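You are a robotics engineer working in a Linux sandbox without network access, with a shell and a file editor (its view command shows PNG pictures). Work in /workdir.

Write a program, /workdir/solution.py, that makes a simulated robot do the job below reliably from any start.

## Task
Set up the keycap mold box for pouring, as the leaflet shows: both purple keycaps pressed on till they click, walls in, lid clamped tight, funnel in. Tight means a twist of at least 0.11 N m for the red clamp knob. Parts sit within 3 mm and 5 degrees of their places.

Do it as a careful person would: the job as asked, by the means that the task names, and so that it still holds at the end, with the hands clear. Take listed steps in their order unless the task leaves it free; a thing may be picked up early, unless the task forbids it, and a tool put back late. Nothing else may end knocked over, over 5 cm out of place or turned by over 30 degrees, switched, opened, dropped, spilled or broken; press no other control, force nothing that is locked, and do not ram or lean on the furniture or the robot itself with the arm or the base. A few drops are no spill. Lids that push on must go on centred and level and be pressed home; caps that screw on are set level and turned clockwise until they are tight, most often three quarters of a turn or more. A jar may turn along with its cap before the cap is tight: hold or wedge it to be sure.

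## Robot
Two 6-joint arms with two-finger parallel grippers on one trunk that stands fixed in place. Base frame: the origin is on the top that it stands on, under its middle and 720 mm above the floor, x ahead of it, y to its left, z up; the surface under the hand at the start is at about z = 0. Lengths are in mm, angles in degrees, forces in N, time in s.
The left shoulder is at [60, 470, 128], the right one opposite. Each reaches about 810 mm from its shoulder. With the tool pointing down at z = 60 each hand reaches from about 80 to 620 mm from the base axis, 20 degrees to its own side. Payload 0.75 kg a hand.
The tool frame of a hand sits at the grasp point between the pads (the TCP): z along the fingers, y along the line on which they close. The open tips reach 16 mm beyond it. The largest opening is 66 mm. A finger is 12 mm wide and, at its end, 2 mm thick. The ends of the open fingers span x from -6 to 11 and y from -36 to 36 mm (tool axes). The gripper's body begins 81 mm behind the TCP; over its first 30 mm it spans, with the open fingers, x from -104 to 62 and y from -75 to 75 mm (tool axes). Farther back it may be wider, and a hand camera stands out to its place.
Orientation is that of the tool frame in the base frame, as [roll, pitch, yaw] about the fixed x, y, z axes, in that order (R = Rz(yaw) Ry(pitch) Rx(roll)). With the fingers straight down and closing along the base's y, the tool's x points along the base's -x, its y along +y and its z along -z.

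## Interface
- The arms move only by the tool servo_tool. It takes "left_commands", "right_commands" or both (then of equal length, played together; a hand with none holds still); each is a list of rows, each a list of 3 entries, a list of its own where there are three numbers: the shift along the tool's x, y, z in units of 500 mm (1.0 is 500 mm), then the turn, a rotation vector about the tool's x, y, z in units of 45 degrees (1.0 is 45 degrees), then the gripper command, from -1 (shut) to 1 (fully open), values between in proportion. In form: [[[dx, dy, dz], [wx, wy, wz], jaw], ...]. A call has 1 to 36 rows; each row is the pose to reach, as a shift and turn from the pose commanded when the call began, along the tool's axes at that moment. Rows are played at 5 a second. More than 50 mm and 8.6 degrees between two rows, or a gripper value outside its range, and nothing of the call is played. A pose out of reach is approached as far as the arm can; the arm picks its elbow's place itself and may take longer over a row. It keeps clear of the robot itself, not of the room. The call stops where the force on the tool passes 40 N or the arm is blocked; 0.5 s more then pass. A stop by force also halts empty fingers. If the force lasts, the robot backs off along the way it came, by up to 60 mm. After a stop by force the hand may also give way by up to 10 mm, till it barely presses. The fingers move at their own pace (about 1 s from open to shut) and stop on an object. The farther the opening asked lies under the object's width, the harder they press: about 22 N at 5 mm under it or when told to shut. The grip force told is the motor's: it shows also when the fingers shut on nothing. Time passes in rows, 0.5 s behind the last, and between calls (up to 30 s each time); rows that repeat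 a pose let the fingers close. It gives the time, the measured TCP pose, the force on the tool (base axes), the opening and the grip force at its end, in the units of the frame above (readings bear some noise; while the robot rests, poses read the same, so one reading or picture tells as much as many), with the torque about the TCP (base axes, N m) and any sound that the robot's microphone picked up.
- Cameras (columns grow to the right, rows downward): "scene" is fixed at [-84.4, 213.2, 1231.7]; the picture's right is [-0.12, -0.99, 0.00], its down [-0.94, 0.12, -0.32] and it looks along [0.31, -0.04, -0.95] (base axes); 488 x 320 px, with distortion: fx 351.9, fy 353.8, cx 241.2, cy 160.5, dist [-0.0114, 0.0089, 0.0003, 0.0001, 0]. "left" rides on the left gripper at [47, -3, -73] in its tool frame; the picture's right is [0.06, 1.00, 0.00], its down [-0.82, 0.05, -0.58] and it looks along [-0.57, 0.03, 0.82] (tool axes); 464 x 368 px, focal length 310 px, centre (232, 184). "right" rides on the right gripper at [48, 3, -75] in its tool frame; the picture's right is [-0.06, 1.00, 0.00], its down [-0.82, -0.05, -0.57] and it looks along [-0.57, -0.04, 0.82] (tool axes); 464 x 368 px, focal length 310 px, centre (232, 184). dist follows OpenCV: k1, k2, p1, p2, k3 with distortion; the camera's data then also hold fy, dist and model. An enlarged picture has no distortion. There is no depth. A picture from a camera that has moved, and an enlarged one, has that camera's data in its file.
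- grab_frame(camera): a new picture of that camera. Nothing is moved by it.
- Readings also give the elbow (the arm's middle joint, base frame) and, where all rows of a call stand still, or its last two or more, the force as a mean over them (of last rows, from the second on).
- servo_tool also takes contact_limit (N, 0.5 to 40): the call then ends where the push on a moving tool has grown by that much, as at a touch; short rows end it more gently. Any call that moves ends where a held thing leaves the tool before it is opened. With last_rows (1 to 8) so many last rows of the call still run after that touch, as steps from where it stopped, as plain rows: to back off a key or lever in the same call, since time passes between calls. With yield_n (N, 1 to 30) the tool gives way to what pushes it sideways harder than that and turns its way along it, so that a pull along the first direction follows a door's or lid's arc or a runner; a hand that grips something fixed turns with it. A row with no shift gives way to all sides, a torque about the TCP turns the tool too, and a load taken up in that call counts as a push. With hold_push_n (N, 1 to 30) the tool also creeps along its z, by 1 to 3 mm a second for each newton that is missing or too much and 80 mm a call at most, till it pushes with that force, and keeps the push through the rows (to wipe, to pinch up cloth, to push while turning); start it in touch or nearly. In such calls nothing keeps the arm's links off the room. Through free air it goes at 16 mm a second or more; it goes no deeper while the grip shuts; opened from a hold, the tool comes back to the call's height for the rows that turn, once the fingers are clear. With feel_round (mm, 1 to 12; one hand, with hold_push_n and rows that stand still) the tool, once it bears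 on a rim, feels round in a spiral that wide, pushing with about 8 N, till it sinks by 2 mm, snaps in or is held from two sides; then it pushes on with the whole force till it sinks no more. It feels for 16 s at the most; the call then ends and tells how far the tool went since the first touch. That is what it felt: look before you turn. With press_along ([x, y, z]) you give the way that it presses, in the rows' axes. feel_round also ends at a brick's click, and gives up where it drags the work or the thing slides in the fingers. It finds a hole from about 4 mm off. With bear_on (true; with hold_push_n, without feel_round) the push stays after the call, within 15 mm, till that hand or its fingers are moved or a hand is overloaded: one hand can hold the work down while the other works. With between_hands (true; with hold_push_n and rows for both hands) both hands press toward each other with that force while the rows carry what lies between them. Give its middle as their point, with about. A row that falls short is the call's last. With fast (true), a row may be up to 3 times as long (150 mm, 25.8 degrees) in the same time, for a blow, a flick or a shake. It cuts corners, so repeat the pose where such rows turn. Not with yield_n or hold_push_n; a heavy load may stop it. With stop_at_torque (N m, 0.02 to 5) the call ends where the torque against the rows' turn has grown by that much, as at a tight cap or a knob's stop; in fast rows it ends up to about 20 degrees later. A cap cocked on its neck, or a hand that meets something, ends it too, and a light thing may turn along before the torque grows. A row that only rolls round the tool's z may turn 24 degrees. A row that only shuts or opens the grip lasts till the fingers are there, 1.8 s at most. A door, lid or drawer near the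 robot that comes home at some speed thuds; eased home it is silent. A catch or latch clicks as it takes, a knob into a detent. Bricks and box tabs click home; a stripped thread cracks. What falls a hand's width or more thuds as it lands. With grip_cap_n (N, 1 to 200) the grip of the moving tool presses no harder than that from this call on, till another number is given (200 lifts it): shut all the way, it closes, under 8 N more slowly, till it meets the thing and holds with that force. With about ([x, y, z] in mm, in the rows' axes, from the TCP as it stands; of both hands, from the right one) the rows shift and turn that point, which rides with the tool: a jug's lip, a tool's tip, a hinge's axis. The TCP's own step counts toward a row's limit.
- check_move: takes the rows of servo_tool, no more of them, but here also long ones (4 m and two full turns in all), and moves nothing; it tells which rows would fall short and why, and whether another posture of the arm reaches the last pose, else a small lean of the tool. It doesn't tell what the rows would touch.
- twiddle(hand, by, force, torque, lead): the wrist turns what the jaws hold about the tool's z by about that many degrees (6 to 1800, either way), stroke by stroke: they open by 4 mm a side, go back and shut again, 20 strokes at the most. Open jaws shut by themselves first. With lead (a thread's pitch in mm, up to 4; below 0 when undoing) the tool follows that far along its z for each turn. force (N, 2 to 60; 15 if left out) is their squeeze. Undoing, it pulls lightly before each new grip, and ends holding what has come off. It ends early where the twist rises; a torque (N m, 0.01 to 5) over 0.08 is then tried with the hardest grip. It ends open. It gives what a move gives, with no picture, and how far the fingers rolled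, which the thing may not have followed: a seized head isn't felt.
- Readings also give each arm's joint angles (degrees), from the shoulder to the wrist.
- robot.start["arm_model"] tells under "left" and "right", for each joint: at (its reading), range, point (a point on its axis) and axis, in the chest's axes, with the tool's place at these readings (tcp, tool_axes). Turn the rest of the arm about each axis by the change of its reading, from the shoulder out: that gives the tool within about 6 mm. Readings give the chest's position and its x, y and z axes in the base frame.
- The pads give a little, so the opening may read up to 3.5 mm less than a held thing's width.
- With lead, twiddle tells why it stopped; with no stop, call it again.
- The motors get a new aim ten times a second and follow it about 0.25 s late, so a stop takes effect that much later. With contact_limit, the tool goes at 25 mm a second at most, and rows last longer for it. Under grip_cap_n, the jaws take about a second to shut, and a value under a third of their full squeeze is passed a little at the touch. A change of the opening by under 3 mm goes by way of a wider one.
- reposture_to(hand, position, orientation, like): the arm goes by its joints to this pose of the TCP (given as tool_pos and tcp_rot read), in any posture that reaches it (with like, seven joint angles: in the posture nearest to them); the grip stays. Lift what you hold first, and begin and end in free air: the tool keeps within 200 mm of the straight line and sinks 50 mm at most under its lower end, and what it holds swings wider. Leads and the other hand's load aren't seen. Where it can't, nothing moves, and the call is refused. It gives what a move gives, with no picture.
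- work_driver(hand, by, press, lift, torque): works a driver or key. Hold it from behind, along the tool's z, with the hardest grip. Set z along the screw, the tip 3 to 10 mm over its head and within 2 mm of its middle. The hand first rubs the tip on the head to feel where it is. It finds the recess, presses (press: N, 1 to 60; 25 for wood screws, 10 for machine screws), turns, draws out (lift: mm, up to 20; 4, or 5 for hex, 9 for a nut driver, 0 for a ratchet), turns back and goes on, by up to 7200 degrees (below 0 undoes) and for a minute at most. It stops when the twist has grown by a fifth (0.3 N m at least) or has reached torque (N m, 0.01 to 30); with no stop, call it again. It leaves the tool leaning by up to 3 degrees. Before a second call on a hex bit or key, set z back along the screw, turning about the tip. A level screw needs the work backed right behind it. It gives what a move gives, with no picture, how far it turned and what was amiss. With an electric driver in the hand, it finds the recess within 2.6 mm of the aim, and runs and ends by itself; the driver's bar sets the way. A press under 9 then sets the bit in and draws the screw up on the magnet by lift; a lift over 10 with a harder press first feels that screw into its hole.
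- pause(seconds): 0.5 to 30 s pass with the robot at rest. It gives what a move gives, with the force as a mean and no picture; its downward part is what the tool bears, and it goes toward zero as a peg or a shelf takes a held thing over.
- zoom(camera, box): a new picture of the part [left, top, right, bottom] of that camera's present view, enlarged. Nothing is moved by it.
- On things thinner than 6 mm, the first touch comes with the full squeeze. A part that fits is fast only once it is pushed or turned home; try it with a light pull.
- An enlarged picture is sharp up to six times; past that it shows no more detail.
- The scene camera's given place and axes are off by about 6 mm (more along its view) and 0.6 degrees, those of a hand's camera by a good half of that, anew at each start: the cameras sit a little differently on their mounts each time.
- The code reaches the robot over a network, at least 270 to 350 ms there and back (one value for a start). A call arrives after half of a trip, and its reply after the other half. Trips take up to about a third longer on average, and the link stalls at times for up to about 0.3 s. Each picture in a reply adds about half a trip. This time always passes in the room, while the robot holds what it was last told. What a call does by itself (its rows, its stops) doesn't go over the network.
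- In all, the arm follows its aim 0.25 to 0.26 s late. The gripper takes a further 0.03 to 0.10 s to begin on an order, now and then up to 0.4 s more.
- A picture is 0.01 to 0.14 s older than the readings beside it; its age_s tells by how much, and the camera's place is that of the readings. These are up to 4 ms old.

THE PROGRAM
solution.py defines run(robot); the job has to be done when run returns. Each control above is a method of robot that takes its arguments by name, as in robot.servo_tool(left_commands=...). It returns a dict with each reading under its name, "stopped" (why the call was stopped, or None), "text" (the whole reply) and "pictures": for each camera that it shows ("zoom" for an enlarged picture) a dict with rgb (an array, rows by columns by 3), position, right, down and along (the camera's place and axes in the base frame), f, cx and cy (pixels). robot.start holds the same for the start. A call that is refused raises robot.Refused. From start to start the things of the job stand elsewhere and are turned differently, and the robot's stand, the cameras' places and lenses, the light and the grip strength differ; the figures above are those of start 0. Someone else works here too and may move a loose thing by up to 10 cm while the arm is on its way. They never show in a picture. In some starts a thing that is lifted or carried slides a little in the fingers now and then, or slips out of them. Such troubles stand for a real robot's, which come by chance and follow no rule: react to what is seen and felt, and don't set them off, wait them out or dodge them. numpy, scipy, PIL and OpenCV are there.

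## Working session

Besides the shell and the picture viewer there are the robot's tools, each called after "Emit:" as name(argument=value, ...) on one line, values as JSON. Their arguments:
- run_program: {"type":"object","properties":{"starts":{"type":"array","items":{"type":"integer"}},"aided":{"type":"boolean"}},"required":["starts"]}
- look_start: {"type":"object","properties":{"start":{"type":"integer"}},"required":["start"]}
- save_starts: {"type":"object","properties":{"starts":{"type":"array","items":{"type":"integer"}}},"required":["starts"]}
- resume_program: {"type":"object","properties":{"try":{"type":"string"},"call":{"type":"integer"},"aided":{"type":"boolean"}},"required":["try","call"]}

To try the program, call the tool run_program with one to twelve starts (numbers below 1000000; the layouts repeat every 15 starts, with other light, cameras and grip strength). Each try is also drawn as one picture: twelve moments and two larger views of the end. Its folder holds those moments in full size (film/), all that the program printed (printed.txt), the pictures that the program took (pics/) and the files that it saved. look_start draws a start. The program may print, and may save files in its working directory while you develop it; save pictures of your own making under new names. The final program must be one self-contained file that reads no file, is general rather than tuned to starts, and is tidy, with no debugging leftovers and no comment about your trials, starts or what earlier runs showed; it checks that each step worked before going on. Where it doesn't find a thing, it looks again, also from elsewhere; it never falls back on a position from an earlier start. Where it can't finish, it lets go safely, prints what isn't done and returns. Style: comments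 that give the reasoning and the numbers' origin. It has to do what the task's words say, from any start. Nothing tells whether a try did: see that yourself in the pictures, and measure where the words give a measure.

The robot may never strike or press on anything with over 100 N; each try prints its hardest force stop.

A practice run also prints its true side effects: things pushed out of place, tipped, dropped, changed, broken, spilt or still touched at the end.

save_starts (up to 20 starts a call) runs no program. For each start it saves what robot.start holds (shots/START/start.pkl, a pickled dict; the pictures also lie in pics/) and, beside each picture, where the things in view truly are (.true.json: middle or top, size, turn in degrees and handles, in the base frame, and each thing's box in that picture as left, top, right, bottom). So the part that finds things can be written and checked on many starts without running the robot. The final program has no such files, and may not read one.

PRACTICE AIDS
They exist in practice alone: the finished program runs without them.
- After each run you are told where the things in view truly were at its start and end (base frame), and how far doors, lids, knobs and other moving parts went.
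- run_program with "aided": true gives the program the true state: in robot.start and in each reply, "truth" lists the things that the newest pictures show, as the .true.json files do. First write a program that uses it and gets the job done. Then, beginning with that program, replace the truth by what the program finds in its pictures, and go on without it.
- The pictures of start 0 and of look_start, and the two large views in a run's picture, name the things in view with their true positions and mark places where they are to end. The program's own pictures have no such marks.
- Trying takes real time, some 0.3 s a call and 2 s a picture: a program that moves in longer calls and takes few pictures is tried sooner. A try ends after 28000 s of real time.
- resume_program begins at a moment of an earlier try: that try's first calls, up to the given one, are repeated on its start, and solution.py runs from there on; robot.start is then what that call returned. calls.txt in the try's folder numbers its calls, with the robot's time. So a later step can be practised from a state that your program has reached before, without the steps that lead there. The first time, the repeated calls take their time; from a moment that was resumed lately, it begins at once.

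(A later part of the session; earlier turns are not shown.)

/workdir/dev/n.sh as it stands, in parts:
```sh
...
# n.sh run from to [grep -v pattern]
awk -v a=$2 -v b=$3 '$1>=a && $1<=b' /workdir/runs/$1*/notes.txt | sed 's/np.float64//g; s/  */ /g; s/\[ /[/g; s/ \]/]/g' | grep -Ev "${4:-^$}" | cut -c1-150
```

```bash
cd /workdir/dev; cat p9_job.py
```

```text
# ======================================================================================
# The job
# ======================================================================================

# Where a part is aimed at in one try after another, along and across the fingers' gap. The slots
# and holes forgive about 1.2 mm, and a picture tells the first of these two ways less well.
AIMS = [(0, 0), (0, 0), (1.8, 0), (-1.8, 0), (0, 1.4), (0, -1.4), (3.6, 0), (-3.6, 0)]
BLOCKED = 2.3       # the tool stays this far above its goal only if something is in its way
TIGHT = 0.21        # N m as read: the 0.11 asked for, and up to 0.1 of the wrist's friction and noise


class Job(Planner):
    def __init__(self, robot):
        super().__init__(robot)
        self.lost = None        # where a part left the fingers that hasn't been seen since

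    # ---------------------------------------------------------------- taking a part

    def find(self, kind):
        """The loose part of a kind that is nearest to the mold. If none is known, look from ever more places."""
        def known():
            return [thing for thing in self.loose if thing.kind is kind]

        near = self.mold.middle
        if self.lost is not None:
            near, self.lost = self.lost * (1, 1, 0), None
            self.loose = [thing for thing in self.loose if thing.kind is not kind]
            self.notice(kind, self.overview())
            for picture in self.views(near, 1, 260):
                seen = self.notice(kind, picture)
                show(picture, [one.solid for one in seen], "where lost")
        if not known():
            self.notice(kind, self.overview())
        # At 290 mm a hand's camera sees 430 by 340 mm, so these views overlap by half.
        grid = np.array(list(itertools.product((110, 280, 450), range(-250, 600, 165), [10])))
        for point in sorted(grid, key=lambda point: norm(point - near)):
            if not known():
                for picture in self.views(point, 1, 290):
                    seen = self.notice(kind, picture)
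                    show(picture, [one.solid for one in seen], "sweep")
        if not known():
            raise Trouble(f"no {kind.name} is to be seen")
        return min(known(), key=lambda thing: norm(thing.middle - self.mold.middle) + 1000 * (thing.score < 0.2))

    def find_again(self, thing, picture):
        """Find a part anew in a hand's picture. Someone may have moved it."""
        kind, board = thing.kind, self.board
        board.pose = flat(fit(board.shape, board.pose, picture, 5, (2, 2, 1, 0.1, 0.1, 0.4), others=[self.mold.solid]).pose)
        self.loose.remove(thing)
        if kind is LID:
            seen = [thing] * self.locate(thing, picture, 130)
            self.loose += seen
        else:
            seen = self.notice(kind, picture)
        if not seen:
            show(picture, [self.board.solid], f"no {kind.name}")
            self.mirages.append(thing)
            raise Trouble(f"the {kind.name} isn't where it was")
        thing = min(seen, key=lambda one: norm(one.middle - thing.middle))
        self.settle(thing, picture, 3)
        show(picture, [one.solid for one in seen] + [self.board.solid], f"{kind.name} {[round(one.score, 2) for one in seen]}")
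        return thing

    def get_over(self, thing, place):
        """Bring a hand over a part, planning anew with each look at it. Gives the part and the plan."""
        plan = self.plan(thing, place)
        if plan is None:        # a closer look may show that it lies otherwise
            for picture in self.views(thing.middle, 2):
                thing = self.find_again(thing, picture)
            plan = self.plan(thing, place)
        for _ in range(4):
            if plan is None:
                break
            arm, before = plan.arm, thing.middle
            self.use(arm)
            arm.jaw = OPEN
            self.travel(arm, drawn_back(plan.pick))
            thing = self.find_again(thing, arm.look())
            plan = self.plan(thing, place)
            if plan and plan.arm is arm and norm(thing.middle - before) < 30:
                return thing, plan
        raise Trouble(f"no grasp takes the {thing.kind.name} to its place")

    def pick(self, thing, place):
        """Take a part up, in a grasp that brings it to its place or on its way there. Gives the arm."""
        thing, plan = self.get_over(thing, place)
        kind, arm, grasp = thing.kind, plan.arm, plan.grasp
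        arm.jaw = plan.opening
        self.travel(arm, drawn_back(plan.pick))
        arm.move(plan.pick @ shift(z=-32))
        arm.set_jaw(plan.opening)
        picture = arm.look_at(thing.corners, 30)
        self.settle(thing, picture, 4)
        show(picture, [thing.solid], f"close {thing.score:.2f}")
        T = min((thing.pose @ twin @ grasp.pose for twin in kind.twins), key=lambda T: apart(T, plan.pick)[1])
        note("pick", kind.name, arm.side, round(plan.cost, 1), "lean", 180 - tilt(T), "tilt", tilt(thing.pose), "height", self.height(thing), d6(T, plan.pick))
        truth(thing, arm)
        if thing.score < 0.45 or apart(T, plan.pick)[0] > 10:
            raise Trouble(f"the {kind.name} isn't where it was")
        arm.approach(T, -22 * T[:3, 2])
        held = inv(arm.pose) @ T @ inv(grasp.pose)
        held[1, 3] = inv(grasp.pose)[1, 3]      # the fingers centre the part between them
        note("  at", d6(arm.pose, T))
        arm.set_jaw(0)
        note("  grip", arm.opening, arm.reply[arm.side + "_grip_force"], d6(arm.pose, T))
        # The pads give, so the opening reads up to 3.5 mm less than the part's width.
        if not -3.6 < arm.opening - grasp.width < 2:
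            raise Trouble(f"the fingers didn't close on the {kind.name} as they should")
        self.loose.remove(thing)
        arm.load, arm.grasp = Thing(kind.shape, held, kind), grasp
        arm.move(shift(z=14) @ T, 5)
        arm.move(shift(z=60) @ T, 15)
        if not self.see_load(arm, arm.look_at(apply(arm.pose, arm.load.corners), 40)):
            self.set_down(arm, T)
            raise Trouble(f"the {kind.name} wasn't in the fingers as it should be")
        return arm

    @staticmethod
    def check_grip(arm):
        if arm.opening < 2:     # the thinnest part is 5 mm
            raise Trouble(f"the {arm.load.kind.name} has slipped out of the fingers")

    def see_load(self, arm, picture):
        """Find how the part sits in the fingers. Tells whether it was found.

        A picture tells depth poorly, so the part counts as being where it was gripped, unless it fits
        clearly better slid along the pads or turned between them.
        """
        self.check_grip(arm)
        load, view = arm.load, picture.seen_from(arm.pose)
        best = fit(load.shape, load.anchor, view, 3, (0.7, 0.3, 0.4, 0.5, 0.5, 1), load.kind.paint)
        note("  in hand", round(best.score, 2), best.count, d6(best.pose, load.anchor), "opening", arm.opening)
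        if best.score < 0.85:
            pads = shift(TIP_X, 0, TIP_Z - 4)
            starts = [shift(z=slid) @ pads @ turn(EY, turned) @ inv(pads) @ load.anchor
                      for slid in (0, 6) for turned in range(-45, 46, 15)]
            moved = max((fit(load.shape, start, view, 5, (3, 0.4, 5, 0.7, 8, 1.5), load.kind.paint) for start in starts),
                        key=lambda found: found.score * found.count ** 0.25)
            note("  slid?", round(moved.score, 2), moved.count, d6(moved.pose, load.anchor))
            if moved.score > max(best.score + 0.12, 0.5):
                best, load.anchor = moved, moved.pose
        show(picture, [(load.shape, arm.pose @ best.pose)], f"held {best.score:.2f}")
        truth(load, arm, self.mold, best.pose)
        if best.score > 0.4:
            load.pose = best.pose
        return best.score > 0.4

    # ---------------------------------------------------------------- letting go of it

    def let_go(self, arm):
        """Ease the press, open the fingers a little and draw them back."""
        arm.go_on(shift(z=-0.5) @ arm.pose, step=4)
        arm.load = None
        arm.set_jaw(min(arm.grasp.width + RELEASE, OPEN))
        self.withdraw(arm)

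    @staticmethod
    def withdraw(arm):
        T = arm.pose
        arm.move(T @ shift(z=-15), 5)
        arm.move(drawn_back(T), 15)

    def set_down(self, arm, T):
        """Lower the held part till it touches, which should be near the tool pose T, and let go of it."""
        arm.approach(shift(z=6) @ T, 18 * EZ)
        for height in range(2, -11, -2):
            if arm.go_on(shift(z=height) @ T) > BLOCKED:
                break
        self.check_grip(arm)
        self.loose.append(Thing(arm.load.shape, arm.pose @ arm.load.pose, arm.load.kind))
        note("  set down at", height)
        truth(self.loose[-1], arm)
        self.let_go(arm)

    def put_aside(self, arm, place):
        """Set the held part down on a free spot, so that it can be taken anew."""
        station = self.station_for(arm, place)
        if station is None:
            raise Trouble(f"the {arm.load.kind.name} can't be set down as it is held")
        note("station", station[:3, 3], tilt(station))
        self.travel(arm, above(station @ inv(arm.load.pose), apply(station, arm.load.shape.corners)[:, 2].min()))
        self.see_load(arm, arm.look())
        self.set_down(arm, station @ inv(arm.load.pose))

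    # ---------------------------------------------------------------- putting it in

    def see_both(self, arm):
        """Find the held part and the mold in one picture, so that the arm's errors drop out."""
        picture = arm.look()
        self.see_load(arm, picture)
        before = self.mold.pose
        if not self.locate(self.mold, picture, 130, [(arm.load.shape, arm.pose @ arm.load.pose)]):
            self.rise(arm)
            self.seek_mold()
            raise Trouble("the mold wasn't where it had been")
        if apart(self.mold.pose, before)[0] > 20:
            raise Trouble("the mold has been moved")

    def tool_at(self, arm, place, height):
        """The tool's pose that holds the part this far above a place."""
        return self.mold.pose @ shift(z=height) @ place @ inv(arm.load.pose)

    def miss(self, arm, place):
        """How far the held part is beside a place, at the worst end of its foot, and how far above it."""
        kind = arm.load.kind
        foot = kind.shape.corners[kind.shape.corners[:, 2] < 1] * (not kind.round)
        off = apply(inv(self.mold.pose) @ arm.pose @ arm.load.pose, foot) - apply(place, foot)
        return np.linalg.norm(off[:, :2], axis=1).max(), off[:, 2].mean()

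    def line_up(self, arm, place):
        """Bring the held part just above where it goes in."""
        kind = arm.load.kind
        T = above(self.tool_at(arm, place, 0), self.mold.pose[2, 3] + place[2, 3])
        if kind is LID:     # it hides the mold, so the look is taken from beside it
            T = max((shift(z=up) @ T @ shift(y=y) for y in (85, -85) for up in (20, 0)),
                    key=lambda P: min(arm.room(P), self.clearance(P, OPEN, load=arm.load), 8))
        self.travel(arm, T)
        self.see_both(arm)
        for _ in range(3):
            arm.approach(self.tool_at(arm, place, kind.entry + 4), 18 * self.mold.pose[:3, 2])
            if kind is not LID:
                self.see_both(arm)
            note("  lined up", np.array(self.miss(arm, place)))
            if self.miss(arm, place)[0] < 0.9:
                break

    def press(self, arm, place, height, circle=0.0):
        """Lower the held part to a height, after circling there if asked. Gives how far it stays above it."""
        around = [apply(turn(EZ, a), circle * EX) for a in range(0, 720, 45) if circle]
        short = arm.go_on(*[self.tool_at(arm, place @ shift(*aside), height) for aside in around + [0 * EX]])
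        note("  down", height, circle, short, np.array(self.miss(arm, place)), arm.reply[arm.side + "_wrist_force"])
        if circle or short > BLOCKED: truth(arm.load, arm, self.mold)
        self.check_grip(arm)
        return short

    def push_home(self, arm, place):
        """Lower the held part into its place. Tells whether it got there."""
        kind = arm.load.kind
        if kind is KEYCAP:      # it clicks at 7 to 17 N; the last step is 25 N
            arm.clicked = False
            for height in range(-3, -19, -3):
                self.press(arm, place, height)
                if arm.clicked:
                    return True
            return False
        # In short steps, as a wall that catches at one end turns in the fingers at about 7 N.
        for height in np.arange(kind.entry - 2, max(kind.entry - 11, kind.seat + 2), -2):
            if all(self.press(arm, place, height, circle) > BLOCKED for circle in (0, 2.5)):
                return False
        # The heights are known to about 2 mm, so a part that stops over 3 mm high is caught on something.
        return any(self.press(arm, place, kind.seat - 5, circle) < 5 + 3.2 for circle in (0, 2))

    def insert(self, arm, place):
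        """Put the held part into its place and let go of it. Tells whether that could be done in this grasp."""
        kind = arm.load.kind
        for aside in AIMS:
            twin = self.place_options(arm, kind, arm.load.pose, arm.grasp.width, self.mold.pose @ place, least=-2)[1]
            if twin is None or not arm.grasp.direct:
                break
            aim = place @ twin @ shift(*aside)
            self.line_up(arm, aim)
            if self.push_home(arm, aim):
                self.let_go(arm)
                return True
            arm.move(self.tool_at(arm, aim, kind.entry + 15), 5)
        return False

    def height_in_place(self, kind, place, picture):
        """How far above its place a picture shows a part, or None if it doesn't show it there."""
        expected = shift(z=kind.seat / 2) @ place
        if not self.locate(self.mold, picture, 130, [(kind.shape, self.mold.pose @ expected)]):
            return None
        part = fit(kind.shape, expected, picture.seen_from(self.mold.pose), 4, (0.5, 0.5, 4, 1, 1, 1),
                   kind.paint, [(self.mold.shape, np.eye(4))])
        note("  in place", round(part.score, 2), part.count, d6(part.pose, place))
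        show(picture, [self.mold.solid, (kind.shape, self.mold.pose @ part.pose)], "after")
        off = difference(part.pose, place)
        return off[2] if part.score > 0.5 and norm(off[:2]) < 2.5 and tilt(part.pose) < 4 else None

    def sits(self, kind, place, arm=None):
        """Whether a part is seen in its place, by the arm that has just put it there or from other sides."""
        if arm is not None:
            arm.set_jaw(OPEN)
        for picture in itertools.chain([arm.look()] if arm else [], self.views(apply(self.mold.pose, place[:3, 3]), 2)):
            height = self.height_in_place(kind, place, picture)
            if height is not None and height < kind.seat + 2.5:
                return True
        return False

    def bring(self, kind, place):
        """Bring a part into its place, from wherever it is now. It may have to be set down on the way."""
        for _ in range(5):
            arm = next((arm for arm in self.arms if arm.load is not None), None)
            if arm is None:
                # What slipped out over the mold may have fallen into place; a keycap has to click, though.
                near = self.lost is not None and norm(self.lost - self.mold.middle) < 150
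                if near and kind is not KEYCAP and self.sits(kind, place):
                    self.lost = None
                    return
                arm = self.pick(self.find(kind), place)
            self.use(arm)
            if not self.insert(arm, place):
                self.put_aside(arm, place)
                continue
            self.lost = self.mold.middle
            if not self.sits(kind, place, arm):
                break
            self.lost = None
            return
        raise Trouble(f"the {kind.name} doesn't get into its place")

    # ---------------------------------------------------------------- screwing a knob down

    def over_knob(self, place, height):
        """The tool's pose, with its axis on the stud, in which the fingertips reach 8 mm down the knob's side."""
        return self.mold.pose @ place @ shift(z=height + KNOB_HEIGHT - 8 + TIP_Z) @ turn(EY, 180)

    def get_round_knob(self, place):
        """Look at a knob and set the open fingers round it. Gives the arm and the rolls that it may take."""
        T = self.over_knob(place, 0)
        arm, rolls = max(((arm, self.roll_range(arm, T)) for arm in self.arms),
                         key=lambda choice: len(choice[1]) + min(choice[0].room(T), 10) - apart(choice[0].pose, T)[0] / 40)
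        if len(rolls) < 8:
            raise Trouble("there is no room to turn the knob")
        # The camera looks along the tool's -x, and should have the rest of the mold in view.
        poses = [arm.chain.forward(np.r_[arm.solve(T)[:5], roll] + arm.offsets) for roll in rolls]
        rolled = inv(T) @ max(poses, key=lambda P: P[:3, 0] @ (T[:3, 3] - self.mold.middle))
        self.use(arm)
        arm.jaw = OPEN
        self.travel(arm, drawn_back(T @ rolled))
        height = self.height_in_place(KNOB, place, arm.look())
        if height is None or apart(T, self.over_knob(place, 0))[0] > 20:
            self.seek_mold()
            raise Trouble("the knob wasn't where it had been")
        arm.jaw = KNOB_OPENING
        arm.approach(self.over_knob(place, np.clip(height, 0, KNOB.seat)) @ rolled, 22 * EZ)
        note("  knob", arm.side, rolls[0], rolls[-1], height)
        return arm, rolls

    @staticmethod
    def grip_knob(arm, roll, depth):
        """Roll the open fingers back, grip the knob and bear down on it, so that the mold doesn't turn along."""
        arm.roll(arm.joints[5] - roll, 23)
        arm.set_jaw(0)
        if abs(arm.opening - 24.5) > 3:
            raise Trouble("the fingers didn't close on the knob as they should")
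        arm.go_on(shift(z=-depth) @ arm.goal)

    def spin_down(self, place):
        """Turn a knob by two turns or so, in long strokes. Tells whether it began to resist."""
        arm, rolls = self.get_round_knob(place)
        free = True
        for _ in range(min(6, int(np.ceil(750 / (rolls[-1] - rolls[0]))))):
            self.grip_knob(arm, rolls[-1], 3)
            start = arm.joints[5]
            free = arm.roll(start - rolls[0], 10, stop_at_torque=0.12)
            note("  stroke", start - arm.joints[5], arm.twist, arm.opening)
            truth(Thing(KNOB.shape, shift(z=TIP_Z + 6) @ turn(EY, 180), KNOB), arm, self.mold)
            if free:    # the thread has a pitch of 1 mm
                arm.go_on(shift(z=3 - (start - rolls[0]) / 360) @ arm.goal)
            arm.set_jaw(KNOB_OPENING)
            if not free:
                break
        self.withdraw(arm)
        return not free

    def wrench(self, place):
        """Turn a knob on in steps of 2 degrees, till two readings show that it is tight. Tells whether they did."""
        arm, rolls = self.get_round_knob(place)
        self.grip_knob(arm, min(max(arm.joints[5], rolls[0] + 35), rolls[-1]), 5)
        readings = 0
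        for _ in range(16):
            if readings < 2:
                arm.roll(2, 2)
                readings += arm.twist > TIGHT
                note("  fine", arm.twist, arm.aim[5] - arm.joints[5])
        truth(Thing(KNOB.shape, shift(z=TIP_Z + 6) @ turn(EY, 180), KNOB), arm, self.mold)
        arm.go_on(shift(z=5) @ arm.goal)
        arm.set_jaw(KNOB_OPENING)
        self.withdraw(arm)
        return readings == 2

    def tighten(self, place):
        """Screw a knob down on the lid, which takes six turns."""
        for _ in range(12):
            if self.spin_down(place) and self.wrench(place):
                heights = (self.height_in_place(KNOB, place, picture)
                           for picture in self.views(apply(self.mold.pose, place[:3, 3]), 3))
                if any(height is not None and height < 2.5 for height in heights):
                    return
                raise Trouble("the knob is stiff, but not down on the lid")
        raise Trouble("the knob doesn't get tight")

    # ---------------------------------------------------------------- going on when a step fails

    def rise(self, arm):
        """Bring a hand, with what it holds, up to where it is clear of everything."""
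        if arm.load is not None:
            low = apply(arm.pose, arm.load.corners)[:, 2].min()
            if low < CLEAR_HEIGHT - 10:
                arm.move(above(arm.pose, low), 8)
        elif arm.pose[2, 3] < CLEAR_HEIGHT:
            self.withdraw(arm)

    def recover(self):
        """Find out whether a part is still held, free an empty hand and raise both."""
        for arm in self.arms:
            if arm.load is not None:
                arm.set_jaw(0)
                if arm.opening < 2:
                    self.lost, arm.load = arm.pose[:3, 3], None
            if arm.load is None and arm.jaw == 0:
                arm.set_jaw(min(arm.opening + RELEASE, OPEN))
            self.rise(arm)

    def persist(self, tries, step, *arguments):
        """Try a step till it works."""
        for attempt in range(tries):
            try:
                if attempt:
                    self.recover()
                return step(*arguments)
            except (Trouble, self.robot.Refused) as error:
                reason = str(error)
                note("TROUBLE", reason)
                print("!", reason[:90], end="; ")
                dump(self)
        raise Trouble(reason)

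    def install(self, kind, place):
        note("=====", kind.name)
        self.persist(8, self.bring, kind, place)
        if kind is KNOB:
            self.persist(3, self.tighten, place)
        self.mold.shape.add(kind.shape, place)
        self.fitted.append((kind, place))

    def leave(self):
        """Set down what is still held, and draw both arms back."""
        for arm in self.arms:
            if arm.load is not None:
                self.put_aside(arm, arm.load.kind.places[0])
            self.park(arm)


def work(robot):
    job = Job(robot)
    steps = [(kind, place) for kind in KINDS for place in kind.places]
    try:
        job.persist(3, job.get_ready)
        for step in steps:
            job.install(*step)
        print("The mold box is ready for pouring.")
    except Trouble as trouble:
        print(f"Stopped, as {trouble}. Not done:", ", ".join(kind.name for kind, _ in steps[len(job.fitted):]))
    try:
        job.persist(3, lambda: (job.recover(), job.leave()))
    except Trouble as trouble:
        print(f"The arms are not drawn back, as {trouble}.")
```

```bash
cd /workdir/dev; cat tools.py lib.py sheet.py; ls /workdir/runs | tail -30; ls /workdir/runs/017_start10 | head -30
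```

```text
import pickle, json, glob, os, sys
def draw(pic, items, scale=1, others=()):
    im=cv2.resize(pic.rgb,None,fx=scale,fy=scale,interpolation=cv2.INTER_CUBIC).copy()
    for k,(shape,T) in enumerate(items):
        pl,px,ac,to,rim,_=visible_edges(shape,T,pic,others)
        for p,r in zip(px,rim):
            cv2.circle(im,tuple(np.round(((p+0.5)*scale-0.5)*16).astype(int)),14,[(0,255,0),(255,255,0),(255,0,255),(0,255,255)][k%4] if r else (0,160,255),-1,cv2.LINE_AA,4)
    return im
def save(name,im): cv2.imwrite(name,im[:,:,::-1])
def loadpic(path):
    d=json.load(open(path+'.json')); d['rgb']=cv2.imread(path+'.png')[:,:,::-1].copy(); return d
def shape_fit(make, g, free, obs, paint=None, rounds=3, verbose=True, reach=1.0):
    """obs: list of [picture, T, others]; fits shape parameters and poses together"""
    g=dict(g)
    for it in range(rounds):
        sh=make(**g); rows=[]; rhs=[]; n=len(obs); scores=[]
        for k,o in enumerate(obs):
            pic=o[0]; others=o[2]; spread=o[4]
            f=fit(sh,o[1],pic,reach,np.minimum(spread,[3,3,.3,1,1,3]) if spread[2]<1 else spread,paint=paint,others=others); o[1]=T=f.pose; scores.append(round(f.score,2))
            E=visible_edges(sh,T,pic,others,paint is not None); pl,px,ac,to,rim,_=E
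            pr=max(3,0.6*reach*pic.scale(T[:3,3]))
            off,me=edge_candidates(pic,E,pr,paint)
            b=me*np.exp(-.5*(off/(0.5*pr))**2); j=b.argmax(1); w=b[np.arange(len(j)),j]*np.where(rim,1,.3); d=off[np.arange(len(j)),j]; d[w<1e-3]=0
            J=np.zeros((len(pl),6*n+len(free)))
            for a in range(6):
                s=np.zeros(6); s[a]=1e-3 if a<3 else 1e-5
                J[:,6*k+a]=np.sum((pic.project(apply(nudge(T,s),pl))-px)*ac,1)/s[a]
            from scipy.spatial import cKDTree
            eye=apply(inv(T),pic.eye)
            for a,name in enumerate(free):
                g2=dict(g); g2[name]+=0.01
                p2,t2=make(**g2).outline(eye)[:2]; dist,idx=cKDTree(p2).query(pl)
                J[:,6*n+a]=np.where(dist<0.05,np.sum((pic.project(apply(T,p2[idx]))-px)*ac,1)/0.01,0)
            rows.append(J*np.sqrt(w)[:,None]); rhs.append(d*np.sqrt(w))
        J=np.vstack(rows); r=np.concatenate(rhs); W=np.concatenate([4/np.r_[o[4][:3],np.radians(o[4][3:])]**2 for o in obs]+[[1.0]*len(free)]); H=J.T@J+np.diag(W); x=np.linalg.solve(H,J.T@r+W*np.concatenate([difference(o[3],o[1]) for o in obs]+[[0]*len(free)]))
        for k,o in enumerate(obs): o[1]=nudge(o[1],x[6*k:6*k+6])
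        for a,name in enumerate(free): g[name]+=x[6*n+a]
        if verbose: print(scores,'rms',round(float(np.std(r-J@x)),2),{k:round(float(g[k]),2) for k in free})
    sd=np.sqrt(np.diag(np.linalg.inv(H)))[6*n:]
    if verbose: print('sd',dict(zip(free,sd.round(2).tolist())))
    return g
def vload(run,k):
    d=pickle.load(open(glob.glob(f'/workdir/runs/{run}*/v{k:03d}.pkl')[0],'rb')); p=Picture(d['pic'])
    if d['tool'] is not None: p.blockers=[(hand_shape(round(min(d['opening'],66))),d['tool'])]
    return p,d
def hsv(c):
    r,g,b=np.moveaxis(np.asarray(c,np.float32),-1,0); hi=np.maximum(np.maximum(r,g),b); lo=np.minimum(np.minimum(r,g),b)
    return np.degrees(np.arctan2(3**.5*(g-b),2*r-g-b))%360,(hi-lo)/(hi+10),hi
def note(*a): pass
def show(*a): pass
def truth_job(k):
    """a Job for layout k with the true poses"""
    S=pickle.load(open(f'/workdir/shots/{k}/start.pkl','rb'))
    class R: start=S
    J=Job(R); tr={}
    for f in glob.glob(f'/workdir/shots/{k}/**/*.true.json',recursive=True):
        d=json.load(open(f)); d=d if isinstance(d,list) else [v for v in d.values() if isinstance(v,list)][0]
        for a in d: tr[(a['name'],tuple(a['centre']))]=a
    for a in tr.values():
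        n=a['name']; c=a['centre']; 
        if 'leaflet' in n: J.leaflet=Thing(leaflet_shape(),shift(c[0],c[1],0)@turn(EZ,a['yaw']))
        elif 'board' in n: J.board=Thing(board_shape(),shift(c[0],c[1],0)@turn(EZ,a['yaw']))
        elif 'box base' in n: J.mold=Thing(base_shape(),shift(c[0],c[1],c[2]-33)@turn(EZ,a['yaw']))
        for kind in KINDS:
            if NAMES[kind.name] in n:
                att=turn(EZ,a['yaw'])@(turn(EX,63) if a['tilt']>50 else np.eye(4))
                J.loose.append(Thing(kind.shape,kind.resting(att,np.array([c[0],c[1],a['foot_top_z'][0] if a['tilt']<50 else 7*(c[2]>18)])),kind))
    for a in tr.values():
        if 3<a.get('tilt',0)<50 and J.board is not None:
            for t in J.loose:
                if norm((t.middle-a['centre'])[:2])<3:
                    g=np.array([J.inside_board(t.middle+e)-J.inside_board(t.middle-e) for e in (EX,EY)]+[0]); R=turn(np.cross(g,EZ),a['tilt'])@turn(EZ,a['yaw'])
                    t.pose=shift(*(a['centre']-apply(R,t.kind.middle)))@R
    if J.board is None: w=[t for t in J.loose if t.kind is LONG_WALL]; m=np.mean([t.middle for t in w],0); J.board=Thing(board_shape(),shift(m[0]-32.5,m[1]-230,0)@turn(EZ,-90))
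    return J
import glob
for f in sorted(glob.glob('/workdir/dev/p[0-9]*.py'))+['/workdir/dev/rec.py','/workdir/dev/tools.py']: exec(compile(open(f).read(),f,'exec'))
def mosaic(k):
    d=pickle.load(open(glob.glob(f'/workdir/runs/0*_start{k}/tiles.pkl')[0],'rb')); t=d['tiles']
    m=dict(t[0][0]); m['rgb']=np.vstack([np.hstack([x['rgb'] for x in row]) for row in t]); return m,d
import sys,cv2,glob,numpy as np
run=glob.glob('/workdir/runs/'+sys.argv[1])[0]; cols=3; ims=[]
for a in sys.argv[2:]:
    if a.startswith('c'): cols=int(a[1:]); continue
    lo,hi=(a.split('-')+[a])[:2]
    for k in range(int(lo),int(hi)+1):
        im=cv2.imread(f'{run}/v{k:03d}.jpg')
        if im is not None: ims.append(im)
w=min(696,1500//cols); h=w*368//464; ims=[cv2.resize(i,(w,h),interpolation=cv2.INTER_AREA) for i in ims]
while len(ims)%cols: ims.append(ims[0]*0)
cv2.imwrite('/workdir/pics/sheet.png',np.vstack([np.hstack(ims[i:i+cols]) for i in range(0,len(ims),cols)]))
011_start0
011_start1
011_start2
011_start3
011_start4
011_start5
011_start6
011_start7
012_start1
012_start8
013_start1
014_start1
015_start1
015_start2
015_start4
016_start1
016_start2
016_start4
017_start0
017_start1
017_start10
017_start11
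017_start12
017_start14
017_start2
017_start3
017_start5
017_start6
017_start7
017_start8
calls.txt
film
film.png
log.pkl
notes.txt
pics
printed.txt
solution.py
state1.pkl
state2.pkl
state3.pkl
state4.pkl
v000.jpg
v000.pkl
v001.jpg
v001.pkl
v002.jpg
v002.pkl
v003.jpg
v003.pkl
v004.jpg
v004.pkl
v005.jpg
v005.pkl
v006.jpg
v006.pkl
v007.jpg
v007.pkl
v008.jpg
v008.pkl
```

```bash
cd /workdir; grep -n "=====" runs/017_start10/notes.txt; head -30 runs/017_start10/notes.txt | cut -c1-170; awk '/===== knob/{c++} c==1' runs/017_start10/notes.txt | sed 's/np.float64//g; s/  */ /g; s/\[ /[/g; s/ \]/]/g' | head -70 | cut -c1-170
```

```text
19:40 ===== keycap
69:75 ===== keycap
115:112 ===== long wall
160:153 ===== long wall
199:188 ===== short wall
240:223 ===== short wall
280:258 ===== lid
329:323 ===== knob
571:781 ===== knob
660:930 ===== funnel
1 mount left 0.98 [-0.92 -2.07  2.48 -0.26  0.19 -0.13]
2 mount right 1.0 [-3.22 -1.    3.43  0.1  -0.32 -0.3 ]
14 survey [0.92, 0.63, 0.85] [('keycap', np.float64(0.69), 136), ('keycap', np.float64(0.74), 1), ('long wall', np.float64(0.68), 6), ('long wall', np.float64(0.71), 6), 
14 v000 scene
16   view 0.77 1848 [-12.53   0.26   4.47   0.61   3.15  -1.11]
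18   view 0.85 1286 [ 2.31  1.67  2.7   0.23 -0.01 -0.06]
20   view 0.67 1684 [ 5.23 -1.2  -2.8   0.03 -0.56 -0.87]
22   view 0.69 1728 [ 0.18  0.26  0.34 -0.5   0.39  0.24]
24   view 0.79 1506 [-0.51  0.27  0.41  0.46 -0.2   0.06]
26   view 0.8 1310 [-0.48 -0.28 -0.31  0.85  0.17  0.12]
26 calibrated right 215 True 32 6 0.97 [-0.   -0.15 -0.08  2.7  -0.37 -0.51] [169.77  -2.82   6.9 ] 3.27
30   view 0.75 1838 [-3.41  9.5  -0.92  0.86 -0.3   2.78]
32   view 0.84 1434 [-2.26 -0.44 -1.13 -0.54  0.85  0.01]
34   view 0.78 1536 [-3.94  2.72 -1.88 -0.37  0.36  0.23]
36   view 0.73 1772 [ 1.37 -0.19  1.04  0.7  -0.75  0.3 ]
38   view 0.74 1775 [ 0.99 -0.68  0.59  0.39 -0.38  0.36]
40   view 0.71 1807 [-0.13  0.53  0.21 -0.18  0.74 -0.1 ]
40 calibrated left 215 True 34 6 1.22 [ 0.   -0.19  0.32  0.53 -1.62 -1.77] [163.91  -1.53   6.62] 3.36
40 ===== keycap
42   free 0.83 362 [-0.08 -0.07  1.75  0.39  0.4   0.63] tilt 1.81 z 7.03
42   level 0 0.85 [-0.03  0.33 -5.2   2.18  0.58  0.56] z 0.08
42   level 7.0 0.88 [-0.04 -0.01  1.73  2.18  0.58  0.54] z 7.0
42   leaning 0.83 [-0.08 -0.09  2.11  0.31  0.36  0.68] tilt 1.89
42 v001 keycap [0.88]
44   free 0.92 301 [ 0.47  0.57  0.74  0.55 -0.01 -0.38] tilt 1.11 z 5.92
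44   level 0 0.92 [-3.04 -3.38 -5.01 -0.49 -0.41  0.95] z 0.17
44   level 7.0 0.92 [ 1.11  1.17  1.78 -0.48 -0.4  -0.5 ] z 6.96
44   leaning 0.92 [ 1.28  1.5   2.03  1.08  0.03 -0.73] tilt 1.62
44 v002 keycap [0.92, np.float64(0.63)]
46   free 0.8 346 [ 0.01  0.17  0.8  -0.15  0.1  -0.53] tilt 1.49 z 6.52
323 ===== knob
325 free 1.0 210 [-0.68 0.41 -2.89 0.77 1.83 -0.05] tilt 3.21 z 0.13
325 level 0.0 0.98 [-0.08 0.25 -3.03 0.73 -1.15 76.22] z -0.02
325 leaning 1.0 [-0.59 0.19 -2.35 0.08 1.72 -0.] tilt 2.97
325 v074 knob [0.98]
329 free 0.95 257 [-0.57 2.13 -1.11 4.31 2.23 0.57] tilt 4.89 z -1.13
329 level 0.0 0.86 [0.07 0.86 -0.01 -0.02 -0.05 -45.18] z -0.03
329 leaning 0.95 [-0.2 1.33 1. 5. 1.88 -5.57] tilt 5.38
329 v075 close 0.95
329 pick knob right 0.5 lean 5.38 tilt 5.38 height -0.19 [0.66 -0.4 1.2 5. 1.88 -5.57]
329 TRUE [127.0, -127.0, 7.0] -75.0 0 est-true [6.03 -2.54 0.65]
334 at [-1.23 -0.7 -1.29 0.24 0.04 0.03]
335 grip 24.1 32.8 [-1.34 -0.7 -1.39 0.24 0.04 0.03]
338 in hand 0.53 210 [-0.36 0.01 -0.21 0.08 0.03 -0.] opening 24.1
338 slid? 0.91 193 [-3.37 -0.13 3.81 0.06 1.7 -0.01]
338 v076 held 0.91
338 TRUE rel [-25.2 -127.07 65.] yaw -73.0 tilt 1 base [159.0, 0.0, 38.0] -4.0 3 est rel [22.31 123.35 60.68]
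340 in hand 0.9 194 [-0.06 0.01 0.13 0.03 0.04 -0.] opening 24.1
340 v077 held 0.90
340 TRUE rel [-74.03 -2.17 89.] yaw -161.0 tilt 1 base [159.0, 0.0, 38.0] -4.0 3 est rel [67.19 0.38 87.38]
340 located 0.87 784 [-0.58 0.39 -1.13 -0.22 0.05 0.51] free 0.87 0.17 
340 v078 located 0.87
346 in hand 0.91 194 [-0.09 0.01 0.15 0.03 0.02 -0.] opening 24.1
346 v079 held 0.91
346 TRUE rel [-75.03 -2.24 74.] yaw -161.0 tilt 2 base [159.0, 0.0, 38.0] -4.0 3 est rel [68.13 0.7 74.16]
346 located 0.89 751 [-0.18 -0.18 -0.04 -0.28 0.09 -0.17] free 0.89 0.16 
346 v080 located 0.89
346 lined up [1.07 13.41]
352 in hand 0.9 194 [-0.09 0.01 0.16 0.04 0.01 -0.01] opening 23.8
352 v081 held 0.90
352 TRUE rel [-75.1 -1.24 74.] yaw -161.0 tilt 2 base [159.0, 0.0, 38.0] -4.0 3 est rel [68.62 -0.03 73.76]
352 located 0.85 750 [-0.05 -0.08 0.11 -0.19 0.02 -0.13] free 0.84 0.17 
352 v082 located 0.85
352 lined up [0.65 12.94]
353 down 10.0 0 0.11 [0.45 10.14] [0.1, 1.1, 3.1]
354 down 1.0 0 6.0 [2.09 7.11] [-0.1, 1.5, 14.4]
354 TRUE rel [-75.24 0.75 68.] yaw -162.0 tilt 3 base [158.0, 0.0, 38.0] -4.0 4 est rel [69.31 -1.59 67.81]
360 located 0.88 1167 [-0.19 0.21 0.2 0.51 -0.02 0.26] free 0.89 0.15 
360 v083 located 0.88
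360 in place 0.12 263 [0.09 -0.2 1.74 0.03 0.03 -0.]
360 v084 after
363 located 0.8 950 [-2.38 2.6 0.48 -0.24 0.2 1.12] free 0.95 0.31 [-5.51 2.86 -0.44 -0.22 0.36 1.15]
363 v085 located 0.95
363 in place 0.0 210 [-0.07 0.03 2.55 -0.02 -0.06 0.]
363 v086 after
365 located 0.91 735 [0.87 -1.15 -0.23 -0.36 -0.6 0.24] free 0.91 0.3 
365 v087 located 0.91
365 in place 0.02 272 [-0.16 0.12 4.39 -0.02 -0.04 0.]
365 v088 after
365 TROUBLE the knob doesn't get into its place
368 located 0.83 945 [3.79 -2.03 1.68 0.63 -0.05 -1.39] free 0.93 0.3 [4.62 -2. 1.08 0.83 0.46 -1.39]
368 v089 located 0.93
368 in place 0.0 166 [0.01 -0.05 2.76 0.05 0.01 0.]
368 v090 after
370 located 0.98 441 [-0.29 0.46 -0.93 0.11 -0.36 0.3] free 0.97 0.37 
370 v091 located 0.98
370 in place 0.05 272 [0.04 0.08 4.85 -0.01 -0.01 -0.]
370 v092 after
383 v093 where lost
386 free 0.98 166 [0.24 -0.27 -1.7 -1.18 -0.44 -0.05] tilt 1.76 z 0.62
386 level 0.0 0.99 [0.13 0.11 -2.28 0.49 -0.49 -150.76] z 0.04
386 leaning 0.98 [0.34 -0.33 -1.92 -1.43 -0.81 -0.04] tilt 2.15
386 v094 knob [0.99]
390 free 0.97 231 [0.5 0.42 0.44 1.05 -1.8 0.97] tilt 2.09 z 0.48
390 level 0.0 0.96 [0.09 0.37 -0.07 0.02 -0.05 97.65] z -0.03
390 leaning 0.99 [0.21 0.16 0.51 0.38 -0.76 3.11] tilt 0.86
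390 v095 close 0.96
390 pick knob left 1.6 lean 11.95 tilt 0.05 height -0.05 [0.75 0.04 -0.07 0.05 -0.01 -7.36]
390 TRUE [70.0, 69.0, 7.0] -52.0 0 est-true [2.45 -0.55 -0.33]
395 at [0.35 -0.35 -0.48 0.04 0.09 0.12]
```

```bash
cd /workdir; python3 dev/sheet.py 017_start10 75-83 c3
```

```text
(no output)
```

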